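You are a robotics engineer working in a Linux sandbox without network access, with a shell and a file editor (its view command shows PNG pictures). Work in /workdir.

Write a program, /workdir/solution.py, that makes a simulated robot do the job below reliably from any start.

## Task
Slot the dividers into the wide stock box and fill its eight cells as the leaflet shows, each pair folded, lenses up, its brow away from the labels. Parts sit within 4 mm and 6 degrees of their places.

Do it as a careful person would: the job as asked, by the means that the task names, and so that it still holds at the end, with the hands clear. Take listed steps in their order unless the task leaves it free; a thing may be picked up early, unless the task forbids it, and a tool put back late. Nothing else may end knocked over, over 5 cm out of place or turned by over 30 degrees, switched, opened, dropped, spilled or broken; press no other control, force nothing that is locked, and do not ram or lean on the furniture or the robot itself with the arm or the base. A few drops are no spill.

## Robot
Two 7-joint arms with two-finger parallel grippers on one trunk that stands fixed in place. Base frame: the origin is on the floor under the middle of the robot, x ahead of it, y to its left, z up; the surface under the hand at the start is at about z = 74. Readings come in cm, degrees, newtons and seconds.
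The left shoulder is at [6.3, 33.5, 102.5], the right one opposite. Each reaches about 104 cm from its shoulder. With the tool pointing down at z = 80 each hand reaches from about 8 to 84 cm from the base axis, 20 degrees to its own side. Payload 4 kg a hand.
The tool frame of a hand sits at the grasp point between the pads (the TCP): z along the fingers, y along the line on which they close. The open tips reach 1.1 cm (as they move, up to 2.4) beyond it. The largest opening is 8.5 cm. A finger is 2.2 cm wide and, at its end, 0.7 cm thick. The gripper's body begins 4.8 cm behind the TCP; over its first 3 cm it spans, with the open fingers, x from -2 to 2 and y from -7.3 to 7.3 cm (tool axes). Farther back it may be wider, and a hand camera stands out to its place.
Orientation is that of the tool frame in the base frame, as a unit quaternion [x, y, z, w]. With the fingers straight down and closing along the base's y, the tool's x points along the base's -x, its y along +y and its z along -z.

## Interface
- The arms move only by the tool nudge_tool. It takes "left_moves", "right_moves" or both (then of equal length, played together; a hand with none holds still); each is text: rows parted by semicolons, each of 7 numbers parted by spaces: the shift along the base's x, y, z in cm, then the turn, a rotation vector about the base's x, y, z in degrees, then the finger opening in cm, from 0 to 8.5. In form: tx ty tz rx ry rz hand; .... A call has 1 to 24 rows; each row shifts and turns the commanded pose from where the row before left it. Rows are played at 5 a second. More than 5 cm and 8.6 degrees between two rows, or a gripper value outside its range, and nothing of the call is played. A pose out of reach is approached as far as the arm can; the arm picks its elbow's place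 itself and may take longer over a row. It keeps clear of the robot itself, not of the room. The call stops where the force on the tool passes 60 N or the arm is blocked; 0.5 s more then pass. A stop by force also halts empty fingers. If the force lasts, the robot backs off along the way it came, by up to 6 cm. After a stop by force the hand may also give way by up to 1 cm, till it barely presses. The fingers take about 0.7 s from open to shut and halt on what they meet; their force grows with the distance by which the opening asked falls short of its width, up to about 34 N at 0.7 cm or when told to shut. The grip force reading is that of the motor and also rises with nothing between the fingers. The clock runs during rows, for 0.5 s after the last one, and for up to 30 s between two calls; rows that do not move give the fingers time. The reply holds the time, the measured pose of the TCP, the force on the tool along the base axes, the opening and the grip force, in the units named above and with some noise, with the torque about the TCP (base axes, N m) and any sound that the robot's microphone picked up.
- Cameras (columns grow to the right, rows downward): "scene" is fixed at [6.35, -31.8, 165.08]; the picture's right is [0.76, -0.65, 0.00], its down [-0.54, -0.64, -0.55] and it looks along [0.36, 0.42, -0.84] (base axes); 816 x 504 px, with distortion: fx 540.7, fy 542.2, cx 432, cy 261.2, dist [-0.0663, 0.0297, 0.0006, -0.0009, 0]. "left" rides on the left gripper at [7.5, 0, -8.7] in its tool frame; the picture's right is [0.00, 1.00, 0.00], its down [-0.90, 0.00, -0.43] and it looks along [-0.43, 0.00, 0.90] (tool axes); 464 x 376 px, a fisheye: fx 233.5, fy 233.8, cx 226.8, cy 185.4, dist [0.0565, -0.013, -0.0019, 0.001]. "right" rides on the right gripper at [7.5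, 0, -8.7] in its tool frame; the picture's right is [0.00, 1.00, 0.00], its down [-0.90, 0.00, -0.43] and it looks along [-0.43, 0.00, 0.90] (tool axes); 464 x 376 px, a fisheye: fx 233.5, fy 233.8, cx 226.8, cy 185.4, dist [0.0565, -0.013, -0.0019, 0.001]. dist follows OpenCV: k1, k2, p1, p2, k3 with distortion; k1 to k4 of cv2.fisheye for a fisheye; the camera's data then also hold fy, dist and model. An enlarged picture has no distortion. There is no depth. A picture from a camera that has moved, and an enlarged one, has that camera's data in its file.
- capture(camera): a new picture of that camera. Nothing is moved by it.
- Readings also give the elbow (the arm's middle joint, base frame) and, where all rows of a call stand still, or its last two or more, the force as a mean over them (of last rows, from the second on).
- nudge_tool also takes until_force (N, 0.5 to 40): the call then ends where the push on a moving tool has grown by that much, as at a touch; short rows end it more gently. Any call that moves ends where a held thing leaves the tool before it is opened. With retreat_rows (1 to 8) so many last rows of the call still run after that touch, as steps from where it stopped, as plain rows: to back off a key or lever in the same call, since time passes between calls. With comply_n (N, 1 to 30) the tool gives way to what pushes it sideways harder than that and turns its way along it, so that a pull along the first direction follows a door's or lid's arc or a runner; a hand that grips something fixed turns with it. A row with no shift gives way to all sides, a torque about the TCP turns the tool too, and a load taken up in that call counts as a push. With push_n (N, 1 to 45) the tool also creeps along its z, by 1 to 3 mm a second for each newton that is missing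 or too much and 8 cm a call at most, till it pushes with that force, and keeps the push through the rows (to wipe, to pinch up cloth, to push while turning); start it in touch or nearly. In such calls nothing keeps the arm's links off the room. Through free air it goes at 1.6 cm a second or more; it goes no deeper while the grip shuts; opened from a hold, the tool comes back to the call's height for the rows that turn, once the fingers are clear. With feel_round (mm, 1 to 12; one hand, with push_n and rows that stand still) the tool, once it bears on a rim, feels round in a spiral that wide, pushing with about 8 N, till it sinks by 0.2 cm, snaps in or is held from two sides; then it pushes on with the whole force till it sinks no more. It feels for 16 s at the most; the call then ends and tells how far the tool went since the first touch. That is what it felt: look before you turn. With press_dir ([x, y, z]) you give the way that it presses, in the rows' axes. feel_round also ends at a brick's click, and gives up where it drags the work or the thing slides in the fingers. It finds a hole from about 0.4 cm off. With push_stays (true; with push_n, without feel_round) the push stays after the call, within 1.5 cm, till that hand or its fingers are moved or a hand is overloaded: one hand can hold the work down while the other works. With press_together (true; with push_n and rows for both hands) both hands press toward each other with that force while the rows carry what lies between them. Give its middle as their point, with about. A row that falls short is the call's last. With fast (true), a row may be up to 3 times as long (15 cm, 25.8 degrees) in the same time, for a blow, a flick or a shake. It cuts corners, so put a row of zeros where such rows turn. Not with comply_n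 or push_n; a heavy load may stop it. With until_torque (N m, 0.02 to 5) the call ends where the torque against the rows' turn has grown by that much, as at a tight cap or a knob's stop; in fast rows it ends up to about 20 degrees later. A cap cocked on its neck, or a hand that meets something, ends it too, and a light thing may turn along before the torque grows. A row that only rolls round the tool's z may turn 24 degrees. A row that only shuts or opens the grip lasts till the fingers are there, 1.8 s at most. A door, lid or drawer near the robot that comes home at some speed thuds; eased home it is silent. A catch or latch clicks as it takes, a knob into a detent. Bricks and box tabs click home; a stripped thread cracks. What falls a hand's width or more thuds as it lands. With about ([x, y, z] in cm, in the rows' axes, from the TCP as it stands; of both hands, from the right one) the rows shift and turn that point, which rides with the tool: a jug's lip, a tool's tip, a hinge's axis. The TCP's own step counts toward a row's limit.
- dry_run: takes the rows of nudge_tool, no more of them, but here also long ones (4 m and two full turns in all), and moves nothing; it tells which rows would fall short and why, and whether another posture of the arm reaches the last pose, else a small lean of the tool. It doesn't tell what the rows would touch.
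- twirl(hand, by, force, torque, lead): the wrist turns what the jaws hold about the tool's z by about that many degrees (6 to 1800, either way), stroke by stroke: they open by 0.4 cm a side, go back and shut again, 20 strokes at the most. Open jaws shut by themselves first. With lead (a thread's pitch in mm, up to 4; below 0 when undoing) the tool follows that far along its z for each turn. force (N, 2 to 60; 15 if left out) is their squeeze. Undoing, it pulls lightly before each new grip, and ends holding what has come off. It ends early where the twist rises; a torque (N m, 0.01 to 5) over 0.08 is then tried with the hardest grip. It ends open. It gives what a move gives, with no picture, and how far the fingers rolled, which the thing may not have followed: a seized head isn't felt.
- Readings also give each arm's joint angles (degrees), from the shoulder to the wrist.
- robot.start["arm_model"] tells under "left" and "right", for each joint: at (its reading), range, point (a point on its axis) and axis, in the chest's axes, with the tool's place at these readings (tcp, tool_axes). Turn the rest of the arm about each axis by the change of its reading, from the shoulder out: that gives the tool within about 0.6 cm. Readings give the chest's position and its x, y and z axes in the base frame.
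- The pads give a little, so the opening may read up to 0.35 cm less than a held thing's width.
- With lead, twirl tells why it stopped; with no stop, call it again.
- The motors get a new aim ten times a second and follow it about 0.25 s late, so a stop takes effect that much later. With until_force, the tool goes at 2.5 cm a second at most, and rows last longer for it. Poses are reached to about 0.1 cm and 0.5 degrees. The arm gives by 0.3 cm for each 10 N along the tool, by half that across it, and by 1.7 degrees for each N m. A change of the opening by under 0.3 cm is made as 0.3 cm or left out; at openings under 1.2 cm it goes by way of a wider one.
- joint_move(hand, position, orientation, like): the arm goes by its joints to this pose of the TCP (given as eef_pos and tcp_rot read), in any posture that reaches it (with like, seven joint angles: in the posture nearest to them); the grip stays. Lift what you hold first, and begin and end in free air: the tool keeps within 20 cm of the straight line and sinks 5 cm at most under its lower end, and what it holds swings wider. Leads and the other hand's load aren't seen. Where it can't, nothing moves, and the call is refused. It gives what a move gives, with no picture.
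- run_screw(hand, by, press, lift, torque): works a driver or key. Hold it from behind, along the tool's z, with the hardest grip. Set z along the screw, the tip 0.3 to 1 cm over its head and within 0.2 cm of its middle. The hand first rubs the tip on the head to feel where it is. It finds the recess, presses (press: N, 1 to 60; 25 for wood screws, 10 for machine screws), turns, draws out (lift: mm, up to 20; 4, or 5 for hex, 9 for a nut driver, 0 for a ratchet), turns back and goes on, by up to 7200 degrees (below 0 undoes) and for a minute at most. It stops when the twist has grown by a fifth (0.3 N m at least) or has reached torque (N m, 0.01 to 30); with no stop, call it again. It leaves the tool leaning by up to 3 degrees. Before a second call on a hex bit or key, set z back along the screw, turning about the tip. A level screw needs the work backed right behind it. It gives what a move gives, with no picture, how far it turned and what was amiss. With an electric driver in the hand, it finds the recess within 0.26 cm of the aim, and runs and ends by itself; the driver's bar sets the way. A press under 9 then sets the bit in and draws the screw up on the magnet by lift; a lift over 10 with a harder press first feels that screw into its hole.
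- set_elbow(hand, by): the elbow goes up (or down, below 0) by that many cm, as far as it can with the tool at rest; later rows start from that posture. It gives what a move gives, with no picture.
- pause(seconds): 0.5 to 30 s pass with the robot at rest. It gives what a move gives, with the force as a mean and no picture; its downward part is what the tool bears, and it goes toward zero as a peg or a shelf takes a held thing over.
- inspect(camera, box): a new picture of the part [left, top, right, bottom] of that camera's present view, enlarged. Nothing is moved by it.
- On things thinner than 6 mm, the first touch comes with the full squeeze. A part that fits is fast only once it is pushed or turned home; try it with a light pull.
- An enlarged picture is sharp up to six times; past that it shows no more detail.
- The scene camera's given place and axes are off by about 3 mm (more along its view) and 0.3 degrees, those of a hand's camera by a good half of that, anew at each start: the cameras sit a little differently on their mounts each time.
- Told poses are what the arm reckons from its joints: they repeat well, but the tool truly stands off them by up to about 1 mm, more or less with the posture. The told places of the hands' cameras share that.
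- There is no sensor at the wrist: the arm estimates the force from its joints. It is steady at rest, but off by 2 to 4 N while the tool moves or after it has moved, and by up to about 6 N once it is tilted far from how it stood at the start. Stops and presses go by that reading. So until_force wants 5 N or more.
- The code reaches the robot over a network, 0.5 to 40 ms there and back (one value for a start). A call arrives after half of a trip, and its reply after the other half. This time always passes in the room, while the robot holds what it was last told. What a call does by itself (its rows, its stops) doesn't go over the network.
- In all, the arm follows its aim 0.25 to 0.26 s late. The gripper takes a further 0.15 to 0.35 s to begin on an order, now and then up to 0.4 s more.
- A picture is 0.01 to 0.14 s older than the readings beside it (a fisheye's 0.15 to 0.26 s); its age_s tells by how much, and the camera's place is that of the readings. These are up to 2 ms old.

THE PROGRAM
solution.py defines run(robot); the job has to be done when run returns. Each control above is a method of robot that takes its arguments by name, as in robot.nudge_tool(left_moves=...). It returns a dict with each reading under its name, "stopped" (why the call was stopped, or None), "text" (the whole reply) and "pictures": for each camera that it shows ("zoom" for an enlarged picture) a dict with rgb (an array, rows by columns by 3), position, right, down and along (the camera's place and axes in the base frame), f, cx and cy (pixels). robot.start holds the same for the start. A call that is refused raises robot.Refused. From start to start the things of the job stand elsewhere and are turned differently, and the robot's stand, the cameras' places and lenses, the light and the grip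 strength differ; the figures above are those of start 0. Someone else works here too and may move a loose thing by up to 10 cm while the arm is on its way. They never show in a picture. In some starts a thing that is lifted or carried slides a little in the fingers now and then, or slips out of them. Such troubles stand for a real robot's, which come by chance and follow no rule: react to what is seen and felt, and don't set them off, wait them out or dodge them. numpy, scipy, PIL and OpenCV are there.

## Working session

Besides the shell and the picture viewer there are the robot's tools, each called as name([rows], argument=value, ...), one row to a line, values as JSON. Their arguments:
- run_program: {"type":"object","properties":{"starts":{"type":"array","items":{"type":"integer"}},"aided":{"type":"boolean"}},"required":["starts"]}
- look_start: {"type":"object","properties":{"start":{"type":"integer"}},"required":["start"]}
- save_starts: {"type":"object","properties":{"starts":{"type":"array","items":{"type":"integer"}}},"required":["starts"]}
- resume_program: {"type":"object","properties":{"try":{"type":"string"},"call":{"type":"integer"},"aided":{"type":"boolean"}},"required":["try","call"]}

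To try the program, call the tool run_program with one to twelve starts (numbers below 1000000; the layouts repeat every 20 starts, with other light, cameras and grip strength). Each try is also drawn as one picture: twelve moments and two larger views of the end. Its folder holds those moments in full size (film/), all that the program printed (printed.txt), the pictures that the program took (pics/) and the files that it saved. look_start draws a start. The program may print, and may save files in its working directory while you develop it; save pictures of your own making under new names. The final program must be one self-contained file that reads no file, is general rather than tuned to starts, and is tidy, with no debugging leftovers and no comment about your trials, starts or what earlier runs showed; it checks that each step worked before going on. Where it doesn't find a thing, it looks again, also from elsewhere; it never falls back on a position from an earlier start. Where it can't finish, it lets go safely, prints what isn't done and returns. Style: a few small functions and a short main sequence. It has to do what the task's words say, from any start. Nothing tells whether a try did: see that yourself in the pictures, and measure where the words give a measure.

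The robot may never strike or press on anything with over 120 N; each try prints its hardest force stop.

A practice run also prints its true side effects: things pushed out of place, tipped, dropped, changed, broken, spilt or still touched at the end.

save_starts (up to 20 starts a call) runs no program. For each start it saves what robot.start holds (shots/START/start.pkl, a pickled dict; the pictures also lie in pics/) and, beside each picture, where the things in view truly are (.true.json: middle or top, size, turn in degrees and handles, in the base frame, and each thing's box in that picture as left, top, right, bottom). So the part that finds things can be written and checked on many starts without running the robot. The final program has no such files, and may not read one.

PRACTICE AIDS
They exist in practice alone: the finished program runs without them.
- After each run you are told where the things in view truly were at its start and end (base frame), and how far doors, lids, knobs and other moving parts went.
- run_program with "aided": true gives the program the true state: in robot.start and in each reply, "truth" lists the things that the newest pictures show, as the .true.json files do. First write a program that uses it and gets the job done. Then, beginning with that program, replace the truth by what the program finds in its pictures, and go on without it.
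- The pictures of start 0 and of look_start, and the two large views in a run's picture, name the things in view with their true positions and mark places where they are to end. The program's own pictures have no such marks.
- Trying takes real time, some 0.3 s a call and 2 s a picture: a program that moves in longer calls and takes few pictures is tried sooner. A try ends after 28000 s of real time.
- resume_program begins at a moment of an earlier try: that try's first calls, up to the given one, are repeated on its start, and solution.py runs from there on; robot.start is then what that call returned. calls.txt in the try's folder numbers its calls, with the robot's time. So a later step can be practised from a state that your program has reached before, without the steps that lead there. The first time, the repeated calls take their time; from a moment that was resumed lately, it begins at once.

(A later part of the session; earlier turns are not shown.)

```bash
cd /workdir; for s in 20 37; do echo "--- $s"; grep -v "plan\|ends.*True" runs/015_start$s/out.txt | sed 's/(\(right\|left\) hand): the force on the tool changed//; s/from rough \[[^]]*\]//' | cut -c1-150 | head -48; done
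```

```text
--- 20
  22.1 box [45.86 13.72 78.44] 0.2 [0.36 0.02 0.04 0.15]
  31.0 calibrated [45.58 13.85 78.30] 0.1 [0.08 0.15 -0.10 0.11]
  51.7 survey 10
  51.7 == brown divider left call 35
  58.4   divider at [2.41 -38.62 0.70] yaw -0.4 pitch -0.0  err [-0.09 -0.01 0.12] true top 79.1 tilt 0 box 
  84.4   divider at [0.22 14.85 0.87] yaw 0.0 pitch 0.1  err [-0.24 -0.06 0.31] true top 79.5 tilt 0 box 
  84.4 == brown divider middle call 54
  90.5   divider at [2.70 -42.25 0.70] yaw -0.1 pitch -0.0  err [-0.14 0.04 0.08] true top 79.1 tilt 0 box 
 103.8     stop call 67 right [44.75, 14.11, 82.23] F [-1.4, 0.8, 0.3] w 0.27 row 11 (right hand): the force on the tool change
 105.5     feel left 0.21 w 0.27
 118.2   divider at [0.17 0.15 1.43] yaw 0.0 pitch 0.4  err [-0.17 -0.13 -0.26] true top 79.5 tilt 0 box [0.10 -0.02 -0.07 -0.06]
 118.2 == brown divider right call 76
 124.8   divider at [2.81 -45.70 0.71] yaw -0.1 pitch -0.0  err [-0.06 0.02 0.07] true top 79.1 tilt 0 box 
 147.1   divider at [0.14 -14.87 1.09] yaw 0.0 pitch 0.7  err [-0.20 -0.05 0.07] true top 79.5 tilt 0 box 
 147.1 == white divider near call 96
 154.1     box support 0.79 locate_divider 31
 155.8   divider at [14.89 0.54 0.70] yaw 90.6 pitch 0.0  err [-0.05 0.10 0.06] true top 79.1 tilt 0 box 
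 170.3     stop call 109 right [39.2, 10.42, 82.41] F [-2.2, 2.2, -1.2] w 0.27 row 11 (right hand): the force on the tool change
 171.4     stop call 110 right [39.14, 10.25, 82.41] F [-0.2, 2.0, 0.4] w 0.27 row 3 
 171.4     feel left 2.85 w 0.27
 171.4 near white divider: it did not go down
 178.3     stop call 113 right [60.07, 10.95, 80.33] F [-0.7, 0.7, 1.1] w 0.27 row 10 (right hand): the force on the tool change
 179.5     stop call 114 right [60.09, 11.09, 80.14] F [-0.9, 1.1, 1.1] w 0.27 row 2 
 180.3     feel left 0.17 w 0.27
 188.5     box support 0.84 locate_divider 35
 188.5   divider at [15.11 1.15 0.70] yaw 90.5 pitch 0.0  err [-0.22 0.04 0.06] true top 79.1 tilt 0 box 
 201.3     stop call 129 right [38.96, 10.29, 82.4] F [-0.6, 0.8, -0.4] w 0.27 row 11 (right hand): the force on the tool change
 202.4     stop call 130 right [38.97, 10.16, 82.38] F [0.2, 2.0, 0.5] w 0.27 row 3 
 202.4     feel left 2.82 w 0.27
 202.4 near white divider: it did not go down
 209.2     feel left 0.27 w 0.32
 217.2     box support 0.83 locate_divider 38
 217.2   divider at [15.19 0.69 0.70] yaw 90.5 pitch 0.0  err [-0.00 -0.02 0.08] true top 79.1 tilt 0 box 
 229.7     stop call 147 right [39.07, 10.22, 82.36] F [-0.4, -0.2, 0.3] w 0.27 row 11 (right hand): the force on the tool change
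 230.9     stop call 148 right [39.01, 10.03, 82.34] F [-0.3, 1.3, 0.4] w 0.27 row 3 
 230.9     feel left 2.79 w 0.27
 230.9 near white divider: it did not go down
 237.7     feel left 0.17 w 0.27
 245.7     box support 0.81 locate_divider 41
 245.7   divider at [15.15 1.07 0.71] yaw 91.1 pitch 0.0  err [-0.02 -0.02 0.05] true top 79.1 tilt 0 box 
 258.0     stop call 165 right [39.01, 10.39, 82.45] F [-0.1, 0.6, 0.0] w 0.27 row 11 (right hand): the force on the tool change
 259.2     stop call 166 right [39.03, 10.02, 82.47] F [-0.6, 1.5, 0.9] w 0.27 row 3 
 259.2     feel left 2.85 w 0.27
 259.2 near white divider: it did not go down
 266.0     feel left 0.25 w 0.27
 273.4     box support 0.85 locate_divider 44
 273.4   divider at [15.22 0.93 0.71] yaw 91.1 pitch -0.0  err [0.11 0.03 0.08] true top 79.1 tilt 0 box 
 286.4     stop call 183 right [38.84, 10.5, 82.38] F [-0.8, 0.8, 0.0] w 0.27 row 10 (right hand): the force on the tool change
--- 37
  24.4 box [45.42 -1.53 78.11] -0.0 
  32.7 calibrated [45.56 -1.14 78.40] -0.1 [0.06 0.16 0.00 -0.07]
  53.3 survey 10
  53.3 == brown divider left call 35
  61.5   divider at [2.74 -38.39 0.70] yaw -0.1 pitch -0.0  err [-0.03 -0.05 0.03] true top 79.1 tilt 0 box 
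  82.7   divider at [0.16 14.91 0.62] yaw 0.2 pitch -3.1  err [-0.19 0.02 0.51] true top 79.5 tilt 0 box 
  82.7     ends [-0.02 -1.13 0.05 0.16] False
  86.2     stop call 55 right [44.88, 13.7, 80.31] F [-0.3, -4.7, 2.1] w 1.4 row 5 
  87.2     stop call 56 right [44.87, 13.72, 80.32] F [-0.2, -4.4, 2.5] w 1.4 row 2 
  87.2     feel left 1.03 w 1.4
  96.1     stop call 62 right [44.81, 13.8, 81.53] F [1.2, -2.1, 4.3] w 0.29 row 12 (right hand): the force on the tool change
  96.1     feel left 0.31 w 0.29
 102.5   divider at [0.14 14.90 2.18] yaw -0.1 pitch 7.7  err [-0.27 0.13 0.30] true top 82.3 tilt 7 box 
 102.5     ends [0.02 2.67 -0.02 -0.52] False
 120.8   divider at [0.08 14.91 0.63] yaw -0.1 pitch 0.4  err [-0.08 0.04 0.50] true top 79.5 tilt 0 box 
 120.8 == brown divider middle call 82
 126.2   divider at [2.07 -42.40 0.69] yaw -1.3 pitch -0.0  err [-0.11 0.00 0.03] true top 79.1 tilt 0 box 
 140.3     feel left 0.19 w 0.29
 146.9   divider at [0.17 -0.10 0.69] yaw -0.2 pitch 0.3  err [-0.18 0.02 0.48] true top 79.5 tilt 0 box [0.11 0.07 -0.07 0.08]
 146.9 == brown divider right call 100
 151.7   divider at [2.14 -46.01 0.69] yaw -1.2 pitch -0.0  err [-0.02 -0.01 0.07] true top 79.1 tilt 0 box 
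 173.7   divider at [0.18 -15.06 1.14] yaw -0.3 pitch -0.4  err [-0.19 0.02 0.05] true top 79.5 tilt 0 box 
 173.7 == white divider near call 119
 181.4     box support 0.83 locate_divider 37
 183.3   divider at [15.26 -0.58 0.70] yaw 89.1 pitch -0.0  err [-0.07 -0.03 0.10] true top 79.1 tilt 0 box 
 196.8     feel left 0.18 w 0.29
 204.8   divider at [-5.89 -0.29 1.19] yaw 90.4 pitch -0.2  err [0.04 -0.02 -0.04] true top 79.5 tilt 0 box [0.07 0.23 -0.06 -0.25]
 204.8 == white divider middle call 137
 207.2     box support 0.74 locate_divider 42
 209.0   divider at [18.38 -0.64 0.70] yaw 89.0 pitch -0.0  err [-0.03 0.05 0.06] true top 79.1 tilt 0 box 
 221.4     stop call 149 right [44.84, -2.83, 82.21] F [-2.5, -0.7, 3.8] w 0.29 row 11 (right hand): the force on the tool change
 222.6     stop call 150 right [44.86, -2.95, 82.23] F [-1.0, -2.5, 3.9] w 0.29 row 3 
 222.6     feel left 2.72 w 0.29
 222.6 middle white divider: it did not go down
 229.5     stop call 153 right [63.31, -4.09, 80.0] F [0.1, -3.1, 3.9] w 0.29 row 10 (right hand): the force on the tool change
 230.6     stop call 154 right [63.26, -4.02, 80.03] F [-1.7, -2.2, 3.5] w 0.29 row 1 
 230.6     feel left 0.70 w 0.29
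 235.3     box support 0.74 locate_divider 45
 237.1     ends [-0.00 0.02 -0.02 1.42] False
 237.1   divider at [17.81 -2.77 1.35] yaw 88.9 pitch -2.5  err [1.61 -0.29 0.05] true top 80.6 tilt 9 box 
 249.6     stop call 168 right [45.1, -3.47, 81.82] F [-0.4, -0.1, 4.9] w 0.29 row 12 (right hand): the force on the tool change
 250.6     stop call 169 right [45.09, -3.45, 81.82] F [-0.4, -0.7, 3.7] w 0.29 row 2 
 250.6     feel left 2.07 w 0.29
 250.6 middle white divider: it did not go down
 257.4     stop call 172 right [63.02, -5.75, 80.72] F [-1.6, -0.7, 2.8] w 0.29 row 10 (right hand): the force on the tool change
 258.5     stop call 173 right [63.03, -5.72, 80.7] F [-1.1, -0.8, 2.4] w 0.29 row 1 
 258.5     feel left 0.60 w 0.29
 265.7     ends [0.10 1.60 -0.02 -0.25] False
```

```bash
cd /workdir; ls; ls dev runs; cat dev/build.sh; cat src/a_geometry.py; cat src/b_vision.py
```

```text
dev
pics
runs
shots
solution.py
src
start0
dev:
aided.py
build.sh
cal.pkl
core.py
debug.py
dv.py
e1.py
gdata.pkl
gdata.py
geo.py
gl.py
gmodel.pkl
gmodel2.pkl
lib0.py
logs.py
mont.py
s1.py
s2.py
t1.py
t10.py
t11.py
t12.py
t13.py
t14.py
t2.py
t3.py
t4.py
t5.py
t6.py
t7.py
t8.py
t9.py
vis.py

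runs:
002_start1
003_start3
004_start3
005_start3
006_start3
007_start3
008_start3
009_start3
010_start0
010_start1
010_start4
011_start0
012_start0
012_start1
013_start10
013_start11
013_start15
013_start16
013_start17
013_start18
013_start19
013_start2
013_start4
013_start5
013_start6
013_start7
014_start0
014_start11
014_start17
014_start2
015_start20
015_start22
015_start31
015_start37
#!/bin/bash
cd /workdir
cat src/a_geometry.py src/b_vision.py src/c_robot.py src/d_steps.py > solution.py
[ "$1" = debug ] && cat dev/debug.py >> solution.py
python -m pyflakes solution.py 2>/dev/null; python -c "import ast;ast.parse(open('/workdir/solution.py').read())"; wc -l solution.py
"""Slots the dividers into the wide stock box and fills its eight cells as the leaflet shows.

Lengths are in cm and angles in degrees; a pose is a 4 x 4 matrix in the base frame.
"""
from contextlib import suppress
from itertools import product

import cv2
import numpy as np
from scipy import ndimage
from scipy.optimize import least_squares
from scipy.spatial import cKDTree
from scipy.spatial.transform import Rotation

inv, norm = np.linalg.inv, np.linalg.norm


class Failed(Exception):
    """A step did not work out."""


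# ---------------------------------------------------------------- geometry

def frame(x=0.0, y=0.0, z=0.0, yaw=0.0, pitch=0.0, roll=0.0):
    T = np.eye(4)
    T[:3, :3] = Rotation.from_euler('ZYX', [yaw, pitch, roll], degrees=True).as_matrix()
    T[:3, 3] = x, y, z
    return T


def offset(v):
    """The pose given by a shift and a rotation vector."""
    T = frame(*v[:3])
    T[:3, :3] = Rotation.from_rotvec(v[3:], degrees=True).as_matrix()
    return T


def difference(A, B):
    """Shift and rotation vector of B in the axes of A."""
    T = inv(A) @ B
    return np.r_[T[:3, 3], Rotation.from_matrix(T[:3, :3]).as_rotvec(degrees=True)]


def apply(T, points):
    return np.asarray(points, float) @ T[:3, :3].T + T[:3, 3]


def up(T, height):
    return frame(z=height) @ T


def yaw_of(T):
    """The heading of a pose, taken from its y axis so that it holds for any pitch."""
    return np.degrees(np.arctan2(-T[0, 1], T[1, 1]))


def pitch_of(T):
    return np.degrees(np.arctan2(-T[2, 0], T[2, 2]))


def unit(v):
    return v / (norm(v, axis=-1, keepdims=True) + 1e-12)


# ---------------------------------------------------------------- the kit
# The box's frame lies in the middle of its rim: x away from the labels, which face the robot, y to the left.
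# A divider's frame lies in the middle of its top edge, x along it.
# A pair's frame has x toward the brow and z out of the lenses.

TABLE, RIM_OVER_TABLE, RIM_OVER_BOARD, BOX_DEPTH = 74.0, 4.4, 3.5, 3.1
DIVIDER_HEIGHT, DIVIDER_LENGTH = 4.2, {'brown': 23.9, 'white': 32.9}
SEATS = {**{('brown', place): frame(0, y, 1.1) for place, y in (('left', 14.9), ('middle', 0), ('right', -14.9))},
         **{('white', place): frame(x, 0, 1.1, 90) for place, x in (('near', -5.9), ('middle', 0), ('far', 5.9))}}
ROWS = {'blue': 8.85, 'green': 2.95, 'yellow': -2.95, 'red': -8.85}
COLUMNS = {'sunglasses': 7.45, 'reading glasses': -7.45}
RESTING, PAIR_HEIGHT = frame(roll=4.5), 1.3
CELLS = {(colour, kind): frame(ROWS[colour], COLUMNS[kind], PAIR_HEIGHT - BOX_DEPTH) @ RESTING
         for kind in COLUMNS for colour in ROWS}
DOWN = frame(roll=180)


def stripe(start, end, width, normal=(0, 0, 1)):
    """Pieces of a thin face (or of an edge, at width 0): rows of middle, half span, direction across and width."""
    start, span = np.array(start, float), np.subtract(end, start)
    n = max(1, round(norm(span)))
    return np.array([[*start + span * (i + 0.5) / n, *span * 0.4 / n, *unit(np.cross(span, normal)), width]
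                     for i in range(n)])


def wire(scale):
    """A folded pair as a chain of balls: rows of x, y, z, radius and whether it belongs to the front."""
    scale = np.array([scale, 1, 1, 1])
    rim = [(1.35, 5.87, .32, .27), (.05, 5.89, .32, .17), (-1.24, 5.53, .31, .16), (-1.9, 4.77, .36, .16),
           (-2.08, 3.37, .46, .16), (-1.89, 1.92, .55, .16), (-1.16, 1.21, .57, .16), (0, .92, .57, .17),
           (1.28, .96, .64, .28), (1.98, 1.76, .6, .31), (2.1, 3.5, .52, .31), (1.97, 5, .36, .32)]
    front = [[(1.42, 6.77, -.12, .26), *rim, rim[0]], [(.66, .85, .57, .19), (1.02, 0, .67, .28)]]
    temples = [[(1.48, 6.59, -.46, .23), (1.38, .57, -.56, .19), (.8, -2.66, -.61, .16), (-1.3, -5.6, -.61, .17)],
               [(1.53, -6.53, -.52, .24), (1.41, -.45, -1.05, .17), (.8, 2.56, -1.44, .14), (-1.34, 5.53, -1.65, .2)]]
    lines = [line * scale * [1, side, 1, 1] for line in front for side in (1, -1)]
    lines += [np.r_[line[:2] * scale, line[2:]] for line in temples]
    return np.array([[*ball, i < 4] for i, line in enumerate(lines) for a, b in zip(line, line[1:])
                     for ball in np.linspace(a, b, round(norm(b - a) / 0.12), endpoint=False)])


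WIRES = {'sunglasses': wire(1.0), 'reading glasses': wire(0.79)}
LENSES = np.array([[x, y * side, 0.4] for x, y, side in product((-0.7, 0, 0.7), (2.4, 3.4, 4.4), (1, -1))])
RIM = np.vstack([stripe([x, -16, 0], [x, 16, 0], 0.7) for x in (-12, 12)] +
                [stripe([-11, y, 0], [11, y, 0], 0.3) for y in (-16.72, 16.72)])
PADS = np.vstack([stripe(np.multiply(a, [1, s, 1]), np.multiply(b, [1, s, 1]), 0, n) for s in (1, -1) for a, b, n in (
    ([0.96, 4.45, 1.1], [0.96, 4.6, 1.1], (0, 0, 1)), ([0.96, 4.6, 1.1], [0.96, 4.75, 1.1], (0, 0, 1)),
    ([-0.8, 4.23, 1.1], [0.7, 4.23, 1.1], (0, 0, 1)), ([-1.08, 4.25, -1.0], [-1.08, 4.23, 0.7], (1, 0, 0)))])


WALLS = np.vstack([np.linspace((x, -16.7, top - z), (x, 16.7, top - z), 90) for z in (0.15, 1.4, 2.6)
                   for x, top in ((-12, 0), (-11.8, 0), (-5.9, 1.1), (0, 1.1), (5.9, 1.1), (11.8, 0), (12, 0))] +
                  [np.linspace((-12, y, top - z), (12, y, top - z), 70) for z in (0.15, 1.4, 2.6)
                   for y, top in ((-16.7, 0), (-14.9, 1.1), (0, 1.1), (14.9, 1.1), (16.7, 0))])
# ---------------------------------------------------------------- pictures

class View:
    """A fisheye picture with the pose of its camera."""

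    def __init__(self, picture, camera):
        self.camera, self.eye = camera, camera[:3, 3]
        self.focus = np.array([picture['f'], picture['fy']])
        self.centre = np.array([picture['cx'], picture['cy']]) - 0.5
        self.bend = [*picture['dist'][::-1], 1]
        self.log = np.log(cv2.GaussianBlur(np.asarray(picture['rgb'], np.float32), (0, 0), 0.6) + 8)
        gripper = (self.log.max(2) < 4.4) & (self.log[..., 0] - self.log[..., 2] < 0.15)
        self.clear = 1 - cv2.dilate(gripper.astype(np.float32), np.ones((3, 3)))

    def project(self, points):
        p = apply(inv(self.camera), points)
        r = norm(p[..., :2], axis=-1, keepdims=True) + 1e-9
        angle = np.arctan2(r, p[..., 2:])
        return p[..., :2] / r * angle * np.polyval(self.bend, angle ** 2) * self.focus + self.centre

    def rays(self, pixels):
        p = (pixels - self.centre) / self.focus
        table = np.linspace(0, 1.5, 300)
        angle = np.interp(norm(p, axis=1, keepdims=True), table * np.polyval(self.bend, table ** 2), table)
        return np.c_[unit(p) * np.sin(angle), np.cos(angle)] @ self.camera[:3, :3].T

    def ground(self, rays, z):
        return self.eye + rays[:, :3] * (z - self.eye[2]) / np.minimum(rays[:, 2:3], -0.05)

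    def sample(self, image, points):
        pixels = self.project(points).astype(np.float32).reshape(len(points), -1, 2)
        return cv2.remap(image, pixels, None, cv2.INTER_LINEAR).reshape(points.shape[:-1] + image.shape[2:])

    def shows(self, points):
        return self.sample(self.clear, points) > 0.9

    def tint(self, colour):
        """Mask of the pixels that have this frame colour."""
        u, v = self.log[..., 0] - self.log[..., 1], self.log[..., 1] - self.log[..., 2]
        tests = {'red': (u, u - 0.8 * v), 'yellow': (v - 1.3 * u, 4 * u), 'blue': (-v, -v - 0.5 * u),
                 'green': (0.7 * v - 0.85 * u, 4 * v, 0.25 - 2.5 * u)}[colour]
        return ((np.min(tests, axis=0) > 0.25) & (self.log.max(2) > 3.7)).astype(np.float32)


# ---------------------------------------------------------------- seeing the box and the dividers

STEP = 0.025


def stripe_response(view, T, model, reach):
    """How much each piece looks like the middle of a lit top face, for sideways shifts up to reach."""
    n, pad = int(reach / STEP), 24
    shifts = np.arange(-n - pad, n + pad + 1) * STEP
    points = apply(T, model[:, None, None, :3] + model[:, None, None, 6:9] * shifts[:, None, None] +
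                   model[:, None, None, 3:6] * np.linspace(-1, 1, 5)[:, None])
    colour = view.sample(view.log, points).mean(2)
    edge = norm(np.roll(colour, -2, 1) - np.roll(colour, 2, 1), axis=2) * view.shows(points).all(2)
    light, half = colour.mean(2), np.round(model[:, 9:] / 2 / STEP).astype(int)

    def at(image, shift):
        return np.take_along_axis(image, np.arange(pad, pad + 2 * n + 1) + shift, 1)
    lit = at(light, 0 * half) > np.minimum(at(light, -half - 5), at(light, half + 5))
    return np.sqrt(at(edge, -half) * at(edge, half)) * lit, shifts[pad:-pad]


def match_stripes(view, T, model, reach):
    """Model points, the pixels at which they show, and weighted picture directions across their stripes."""
    response, shifts = stripe_response(view, T, model, reach)
    best, peak = response.argmax(1), response.max(1)
    good = (peak > 0.04) & (best > 0) & (best < len(shifts) - 1)
    if not good.any():
        return np.zeros((1, 3)), np.zeros((1, 2)), np.zeros((1, 2))
    near = (np.maximum(response - 0.7 * peak[:, None], 0) * (abs(shifts - shifts[best, None]) < 0.13))[good]
    model = model[good]
    seen = model[:, :3] + model[:, 6:9] * (near @ shifts / near.sum(1))[:, None]
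    pixels, along, across = (view.project(apply(T, seen + 0.1 * d)) for d in (0, model[:, 3:6], model[:, 6:9]))
    normal = unit(along - pixels)[:, ::-1] * [1, -1]
    per_cm = 10 * abs(((across - pixels) * normal).sum(1))
    return model[:, :3], pixels, normal * (np.minimum(peak[good] / 0.12, 1) / np.maximum(per_cm, 10))[:, None]


def fit_stripes(view, T, model, spread, reaches):
    """The pose near T at which a model of thin faces best explains the picture."""
    v, spread = np.zeros(6), np.array(spread)
    for reach in reaches:
        points, pixels, normal = match_stripes(view, T @ offset(v * spread), model, reach)

        def misfit(v):
            r = ((view.project(apply(T @ offset(v * spread), points)) - pixels) * normal).sum(1) / (0.13 * reach)
            return np.r_[np.sign(r) * np.sqrt(2 * np.log1p(r * r / 2)), v]
        v = least_squares(misfit, np.zeros(6), max_nfev=30, xtol=1e-4, ftol=1e-4).x
    return T @ offset(v * spread)


def camera_from_pads(view, tool):
    """The camera's true pose, from where it sees the wide-open finger pads against a light ground."""
    ground = np.median(view.sample(view.log, apply(tool, [[0, y, 1.1] for y in range(-3, 4)]))[:, 0])
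    view.log, view.clear[:] = np.maximum(view.log[..., [0, 0, 0]], ground - 0.4), 1
    seen = fit_stripes(view, tool, PADS, [0.22] * 3 + [0.1] * 3, (0.8, 0.3, 0.15))
    return tool @ inv(seen) @ view.camera


def fit_box(view, T, reaches=(0.6, 0.3, 0.2), rise=0.01):
    """The share of the visible rim that is confirmed, and the box's pose."""
    T = fit_stripes(view, T, RIM, [1, 1, rise, 0.01, 0.01, 3], reaches)
    confirmed = stripe_response(view, T, RIM, 0.12)[0].max(1) > 0.05
    return confirmed.sum() / max(view.shows(apply(T, RIM[:, :3])).sum(), 0.4 * len(RIM)), T


def plan_view(view, T, half, step):
    """The picture laid flat on the xy plane of T, rows along x; the last channel tells where it shows that plane."""
    x, y = np.meshgrid(*[np.arange(-half, half + step / 2, step)] * 2, indexing='ij')
    return view.sample(np.dstack([view.log, view.clear]), apply(T, np.stack([x, y, 0 * x], -1)))


def turned(plan, angle):
    """A plan view in axes that are turned by this angle about its middle."""
    middle = (len(plan) - 1) / 2
    return cv2.warpAffine(plan, cv2.getRotationMatrix2D((middle, middle), -angle, 1), plan.shape[:2])


def ridges(plan, gap, slack):
    """From 0 to 1: how much a plan view is lighter than on both sides, this many pixels away along y."""
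    light, shown = plan[..., 0] + plan[..., 1] + plan[..., 2], plan[..., 3] > 0.9
    sides = np.maximum(np.roll(light, gap, 1), np.roll(light, -gap, 1))
    shown = shown & np.roll(shown, gap, 1) & np.roll(shown, -gap, 1)
    return cv2.dilate(np.clip((light - sides) / 0.36, 0, 1) * shown, np.ones((1, slack)))


def search_box(view, around):
    """Like fit_box, from afar: looks for four light wall tops round a warm-coloured floor."""
    half, step = 45, 0.2
    whole, found = plan_view(view, around, half, step), []
    for yaw in np.arange(-39, 40, 1.5):
        plan = turned(whole, yaw)
        sides = cv2.blur(ridges(plan, 3, 5), (1, 110))
        ends = cv2.blur(ridges(plan.transpose(1, 0, 2), 4, 5).T, (160, 1))
        warm = np.clip(plan[..., 0] - plan[..., 2], 0, 0.5) * plan[..., 3]
        beside = cv2.blur(warm, (40, 110))
        score = (np.roll(sides, 84, 1) + np.roll(sides, -84, 1) + np.roll(ends, 60, 0) + np.roll(ends, -60, 0) +
                 6 * (cv2.blur(warm, (160, 110)) - np.maximum(np.roll(beside, 120, 1), np.roll(beside, -120, 1))))
        x, y = np.array(np.unravel_index(score.argmax(), score.shape)) * step - half
        found.append((score.max(), around @ frame(yaw=yaw) @ frame(x, y)))
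    T = best_of(found)[1]
    return best_of(fit_box(view, T @ frame(y=y), (0.9, 0.5, 0.25), 0.3) for y in (0, -1.4, 1.4))


def search_dividers(views, around, length):
    """Rough poses of standing dividers, the clearest first: light lines of this length on which two views agree."""
    half, step = 60, 0.1
    plans, found, n = [plan_view(view, around, half, step) for view in views], [], round(length / step)
    for yaw in np.arange(-9, 10, 1.5):
        once = twice = np.float32(0)
        for lines in (ridges(turned(plan, yaw), 4, 3) for plan in plans):
            once, twice = np.maximum(once, lines), np.maximum(twice, np.minimum(once, lines))
        beyond = cv2.blur(twice, (1, 30))
        score = cv2.blur(twice, (1, n)) - 0.25 * (np.roll(beyond, n // 2 + 18, 0) + np.roll(beyond, -n // 2 - 18, 0))
        for peak in np.argwhere((score > 0.5) & (score == cv2.dilate(score, np.ones((n, 15))))):
            found.append((score[tuple(peak)], around @ frame(yaw=yaw) @ frame(*peak * step - half)))
    kept = []
    for _, T in sorted(found, key=lambda f: -f[0]):
        if all(norm(difference(K, T)[:2] / [length / 2, 2.4]) > 1 for K in kept):
            kept.append(T)
    return kept


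def sight_plane(view, T, length, low, high):
    """The plane through the camera and a divider's top, which is sought between y = low and y = high."""
    model = stripe([length / 2, 0, 0], [-length / 2, 0, 0], 0.3)
    response, shifts = stripe_response(view, T, model, max(-low, high))
    a, b = (ends.ravel() for ends in np.meshgrid(*[np.flatnonzero((shifts >= low) & (shifts <= high))] * 2))
    columns = np.round(a[:, None] + (b - a)[:, None] * (model[:, 0] / length + 0.5)).astype(int)
    lines = np.tanh(response / 0.15)[np.arange(len(model)), columns]
    best = lines.sum(1).argmax()
    if np.sum(lines[best] > 0.3) < 0.65 * max(view.shows(apply(T, model[:, :3])).sum(), 0.5 * length):
        raise Failed('no divider to be seen there')
    ends = apply(T, [[-length / 2, shifts[a[best]], 0], [length / 2, shifts[b[best]], 0]])
    normal = unit(np.cross(*(ends - view.eye)))
    return np.r_[normal, -normal @ view.eye]


def divider_in_planes(T, length, planes):
    """The pose of a divider near T whose top lies in both planes."""
    local = np.array(planes) @ T
    ends = apply(T, [[x, *np.linalg.solve(local[:, 1:3], -local[:, 3] - local[:, 0] * x)]
                     for x in (-length / 2, length / 2)])
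    x, y, z = unit(ends[1] - ends[0])
    return frame(*ends.mean(0), np.degrees(np.arctan2(y, x)), -np.degrees(np.arcsin(z)))


def divider_shift(view, T, length):
    """How far a divider lies along the x of T: from the first sharp edge across its top and face, seen beside its end."""
    x, face = np.arange(-4.5, 4.5, STEP), 0.15 * np.sign(apply(inv(T), view.eye)[1])
    points = [[(length / 2 + shift, face * (depth > 0), -depth) for depth in np.arange(0, 1.9, 0.3)] for shift in x]
    colour = view.sample(view.log, apply(T, points))
    edge = norm(ndimage.gaussian_filter1d(colour, 2, axis=0, order=1), axis=2).mean(1) * 10
    clear = np.flatnonzero((edge > max(0.07, 0.3 * edge.max())) & (edge == ndimage.maximum_filter1d(edge, 25)))
    if not len(clear):
        raise Failed('its end does not show')
    return np.average(x, weights=np.maximum(edge - 0.6 * edge[clear[0]], 0) * (abs(x - x[clear[0]]) < 0.3))


# ---------------------------------------------------------------- seeing the glasses

def best_of(scored):
    return max(scored, key=lambda item: item[0], default=(0, None))


def outline(view, colour):
    """The border of all that has this colour: rows of a ray and the outward direction across it."""
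    mask = view.tint(colour)
    border = np.r_[np.argwhere(np.diff(mask, axis=0)) + [0.5, 0], np.argwhere(np.diff(mask, axis=1)) + [0, 0.5]]
    slopes = [ndimage.map_coordinates(s, border.T, order=1) for s in np.gradient(cv2.GaussianBlur(mask, (0, 0), 1))]
    rays = view.rays(border[:, ::-1])
    return np.c_[rays, unit(view.rays((border - unit(np.transpose(slopes)))[:, ::-1]) - rays)]


def wire_gaps(view, border, T, kind):
    """For each border ray: the ball that would make it, the outward direction, the gap that way and the distance."""
    balls = WIRES[kind]
    eye, rays, out = apply(inv(T), view.eye), border[:, :3] @ T[:3, :3], border[:, 3:] @ T[:3, :3]
    near = cKDTree(unit(balls[:, :3] - eye)).query(rays - out * 0.22 / norm(eye), 6)[1]
    aside = balls[near, :3] + balls[near, 3:4] * out[:, None] - eye
    aside -= (aside * rays[:, None]).sum(2, keepdims=True) * rays[:, None]
    best = np.arange(len(rays)), norm(aside, axis=2).argmin(1)
    return balls[near[best], :3], out, (aside[best] * out).sum(1), norm(aside[best], axis=1)


def fit_pair(view, border, name, T, spread, reach):
    """A score from 0 to 1 and the pose near T at which the pair's outline follows the border."""
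    colour, kind = name
    border = border[wire_gaps(view, border, T, kind)[3] < 1.5 * reach]
    if len(border) < 60:
        return 0, T
    border = border[::len(border) // 500 + 1]
    v, prior = np.zeros(6), np.diag(np.array(spread, float) ** -2)
    for near in np.maximum(reach * 0.8 ** np.arange(14), 0.2):
        points, out, gap, distance = wire_gaps(view, border, T @ offset(v), kind)
        slope = np.c_[out, np.radians(np.cross(points, out))]
        weight = 200 / len(border) / near ** 2 / (1 + (distance / near) ** 4)
        v -= 1.3 * np.linalg.solve(prior + slope.T @ (slope * weight[:, None]), prior @ v + slope.T @ (gap * weight))
    T = T @ offset(v)
    explained = np.mean(np.exp(-(wire_gaps(view, border, T, kind)[3] / 0.25) ** 2))
    front = apply(T, WIRES[kind][WIRES[kind][:, 4] > 0, :3])
    covered = view.sample(view.tint(colour), front)
    covered = covered.sum() / max(np.maximum(view.shows(front), covered).sum(), 0.6 * len(front))
    dark = np.mean(view.sample(view.log, apply(T, LENSES)).max(1) < 3.9)
    doubt = 0.4 if abs(unit(view.eye - T[:3, 3]) @ T[:3, 2]) > 0.5 else 0.8
    return explained * covered * (1 if (dark > 0.3) == (kind == 'sunglasses') else doubt), T


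def pair_guesses(view, border, z):
    """Poses to start from, for each patch of the border that is about as long as a pair."""
    points = view.ground(border, z)[:, :2]
    points = points[norm(points - view.eye[:2], axis=1) < 32]
    cells = tuple(np.round((points - view.eye[:2]) / 0.4).astype(int).T + 82)
    grid = np.zeros((165, 165), bool)
    grid[cells] = True
    labels = ndimage.label(ndimage.binary_dilation(grid))[0][cells]
    for patch in (points[labels == label] for label in np.flatnonzero(np.bincount(labels) > 60)):
        axes = np.linalg.eigh(np.cov(patch.T))[1]
        low, high = np.percentile(patch @ axes, [1, 99], axis=0)
        if 8 < high[1] - low[1] < 18:
            yaw = np.degrees(np.arctan2(axes[1, 0], axes[0, 0]))
            for flip, pitch in product((0, 180), (0, 66, 180, -70)):
                yield frame(*axes @ (low + high) / 2, z, yaw + flip, pitch) @ RESTING




def search_pair(view, name, z, *starts):
    """Like fit_pair, for the best of all that the view shows at about this height."""
    border = outline(view, name[0])
    score, T = best_of(fit_pair(view, border, name, T, [1.5, 1.5, 1, 5, 20, 10], 1.5)
                       for T in (*starts, *pair_guesses(view, border, z)))
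    return fit_pair(view, border, name, T, [0.5, 0.5, 0.5, 5, 10, 5], 0.5) if score else (0, None)
```

```bash
cd /workdir; cat src/c_robot.py
```

```text
# ---------------------------------------------------------------- moving

WIDE, PAIR_OPENING, DIVIDER_OPENING, LIFT = 8.5, 5.7, 1.4, 7.8
CAMERA = frame(7.5, 0, -8.7)


class Hand:
    """An arm with its gripper and its camera."""

    def __init__(self, robot, name):
        self.robot, self.name, self.side = robot, name, 1 if name == 'left' else -1
        self.opening, self.source = WIDE, None
        self.read(robot.start)
        camera = np.eye(4)
        camera[:3] = np.transpose([robot.start['pictures'][name][k] for k in ('right', 'down', 'along', 'position')])
        self.mount = inv(self.pose) @ camera

    def read(self, reply):
        self.pose = frame(*reply[self.name + '_eef_pos'])
        self.pose[:3, :3] = Rotation.from_quat(reply[self.name + '_tcp_rot']).as_matrix()
        self.width, self.joints = reply[self.name + '_gripper_width'], reply[self.name + '_joint angles']

    def view(self):
        return View(self.robot.capture(camera=self.name)['pictures'][self.name], self.pose @ self.mount)

    def wrist(self, T):
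        """The wrist's distance and bearing from the shoulder, and the tool's twist from that bearing."""
        x, y, z = apply(T, [0, 0, -31]) - [6.3, 33.5 * self.side, 102.5]
        bearing = np.degrees(np.arctan2(y, x))
        return norm([x, y, z]), bearing, (yaw_of(T @ DOWN) - bearing + 180) % 360 - 180

    def swing(self, T):
        """Goes to T by the joints, into a posture with the elbow up and the wrist unwound."""
        _, bearing, twist = self.wrist(T)
        like = np.array([-bearing * self.side, 30, 0, 90, 0, 60, -twist * self.side])
        self.read(self.robot.joint_move(hand=self.name, position=T[:3, 3].tolist(), like=like.tolist(),
                                        orientation=Rotation.from_matrix(T[:3, :3]).as_quat().tolist()))

    def raise_elbow(self):
        if not -30 < self.joints[2] < 40:
            self.read(self.robot.set_elbow(hand=self.name, by=20))

    def rows(self, A, B, step):
        """Rows from A to B that turn the tool the way round that the wrist allows."""
        spin = np.radians([0, 0, sum(self.wrist(B)[1:]) - sum(self.wrist(A)[1:])])
        rest = (Rotation.from_matrix(B[:3, :3] @ A[:3, :3].T) * Rotation.from_rotvec(-spin)).as_rotvec()
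        shift = B[:3, 3] - A[:3, 3]
        n = int(max(norm(shift) / step, np.degrees(norm(spin) + norm(rest)) / 8)) + 1
        turns = [Rotation.from_rotvec(rest * t) * Rotation.from_rotvec(spin * t) for t in np.linspace(0, 1, n + 1)]
        return [[*shift / n, *(b * a.inv()).as_rotvec(degrees=True)] for a, b in zip(turns, turns[1:])]

    def play(self, rows, **limits):
        for i in range(0, len(rows), 24):
            text = '; '.join(' '.join(f'{v:.4f}' for v in (*row, self.opening)) for row in rows[i:i + 24])
            reply = self.robot.nudge_tool(**{self.name + '_moves': text}, **limits)
            self.read(reply)
            if reply['stopped']:
                return False
        return True

    def go(self, *poses, step=4.0, **limits):
        """Moves through these poses and tells whether it came to the last one without a stop."""
        rows = [row for A, B in zip((self.pose, *poses), poses) for row in self.rows(A, B, step)]
        return self.play(rows, **limits) and norm(self.pose[:3, 3] - poses[-1][:3, 3]) < 0.5

    def move(self, *poses, step=4.0):
        """Moves through free air and comes to rest."""
        if not self.go(*poses, poses[-1], step=step):
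            raise Failed(f'the {self.name} hand was stopped on its way')

    def feel(self, *poses):
        """Goes down through these poses till it bears on something; returns the height that is left."""
        for _ in range(3):
            before = self.pose[2, 3]
            if self.go(*poses, step=0.8, until_force=7) or before - self.pose[2, 3] < 0.15:
                break
            poses = [T for T in poses if T[2, 3] < self.pose[2, 3] + 0.05] or poses[-1:]
            if self.pose[2, 3] - poses[-1][2, 3] < 0.5:
                break
        return self.pose[2, 3] - poses[-1][2, 3]

    def grip(self, opening):
        self.opening = opening
        self.play([[0] * 6] * 3)

    def take(self, narrowest, widest):
        self.grip(0)
        if not narrowest < self.width < widest:
            raise Failed('the fingers did not close on it')
        self.source = self.pose

    def let_go(self):
        """Opens just enough and backs out along the fingers."""
        self.source = None
        if not self.opening:
            self.grip(max(self.width + 0.55, DIVIDER_OPENING))
        if self.pose[2, 3] < TABLE + LIFT + 2:
            back = self.pose @ frame(z=-4)
            self.go(back, up(back, 4), step=2)

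    def put_back(self):
        """Returns what the fingers still hold to where it was taken, and lets go."""
        if self.source is not None:
            self.grip(0)
            if self.width > 0.1:
                over = up(self.source, LIFT)
                self.go(up(self.pose, max(0, over[2, 3] - self.pose[2, 3])), over)
                self.feel(self.source)
        self.let_go()


class Bench:
    """The two hands, of which one works at a time, and what they have seen."""

    def __init__(self, robot):
        self.hands = [Hand(robot, 'right'), Hand(robot, 'left')]
        self.hand, self.box, self.views = self.hands[0], None, []
        self.seen, self.spares, self.spots = {}, {}, []

    def allows(self, hand, *poses):
        """Whether the hand reaches these poses and stays away from where the other one waits."""
        for T in poses:
            stretch, _, twist = hand.wrist(T)
            if not (27 < stretch < 71.8 and abs(twist) < 160 and hand.side * (inv(self.box) @ T)[1, 3] > -22.5):
                return False
        return True

    def rise(self, hand, height):
        if hand.pose[2, 3] < height - 2:
            hand.move(up(hand.pose, height - hand.pose[2, 3]), step=2)

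    def park(self, hand):
        self.rise(hand, self.box[2, 3] + 8)
        y = apply(self.box, [38 - self.box[0, 3], 42 * hand.side, 0])[1]
        hand.move(up(hand.pose, max(0, self.box[2, 3] + 14 - hand.pose[2, 3])), frame(38, y, self.box[2, 3] + 20) @ DOWN)

    def travel(self, hand, opening, *poses, height=8.0):
        """Goes up to this height over the rim, across to the first pose and on through the others."""
        if hand is not self.hand:
            self.park(self.hand)
            self.hand = hand
        height += self.box[2, 3]
        self.rise(hand, height)
        hand.raise_elbow()
        hand.opening = opening
        hand.move(*(up(T, height - T[2, 3]) for T in (hand.pose, poses[0]) if T[2, 3] < height - 0.5), *poses)

    def look(self, T, aside=0.0, height=21.0, hands=None):
        """A view from above T, heading along its x; the camera leans where the arm would not reach otherwise."""
        options = []
        for hand, lean, roll in product(hands or self.hands, (0, 15, -15, 30, 45), (0, 15, -15)):
            eye = frame(*T[:3, 3], yaw_of(T)) @ frame(-height * np.tan(np.radians(lean)), aside, height)
            tool = eye @ frame(roll=roll - np.degrees(aside / height)) @ frame(pitch=-14 - lean) @ DOWN @ inv(CAMERA)
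            if self.allows(hand, tool):
                options.append((-abs(lean) - 0.8 * abs(roll) - 10 * (hand is not self.hand), (hand, tool)))
        if not options:
            raise Failed('no hand can look there')
        hand, tool = best_of(options)[1]
        self.travel(hand, WIDE, tool)
        return self.glance()

    def glance(self):
        """A view from where the working hand is; over the box it also updates the box's pose."""
        view = self.hand.view()
        x, y, z = apply(inv(self.box), view.eye)
        if abs(x) < 16 and abs(y) < 17 and z > 13:
            support, T = fit_box(view, self.box)
            if support < 0.7:
                support, T = search_box(view, self.box)
            if support > 0.8:
                self.box = T
        return view

    def find_box(self):
        for x, y, z in ((43, 17, 104), (50, 17, 110), (43, 32, 110)):
            for hand in self.hands:
                hand.swing(frame(x, y * hand.side, z, pitch=-12) @ DOWN)
                hand.grip(WIDE)
            around = frame(x, 0, TABLE + RIM_OVER_TABLE)
            support, T = best_of(search_box(hand.view(), around) for hand in self.hands)
            if support > 0.8:
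                self.box = T
                return self.park(self.hands[1])
        raise Failed('the box is not to be seen')

    def calibrate(self):
        """Finds how each camera sits on its hand, with the box's floor as the ground for the finger pads."""
        for hand in self.hands:
            view = self.look(self.box @ frame(9, 4 * hand.side), height=20, hands=[hand])
            hand.mount = inv(hand.pose) @ camera_from_pads(view, hand.pose)
            support, T = fit_box(hand.view(), self.box, rise=0.5)
            if support < 0.8:
                raise Failed(f'the {hand.name} camera does not confirm the box')
            self.box = T

    def survey(self):
        """Looks over the whole table, each time from other places."""
        shift = np.random.default_rng().uniform(-4, 4, 2) if self.views else (0, 0)
        self.views = []
        for y, x in ((28, 2), (42, 2), (42, 16), (28, 16), (0, 16), (0, 2), (-28, 2), (-28, 16), (-42, 16), (-42, 2)):
            with suppress(Failed):
                self.views.append(self.look(self.box @ frame(x + shift[0], y + shift[1] * (abs(y) < 40)), height=24))
```

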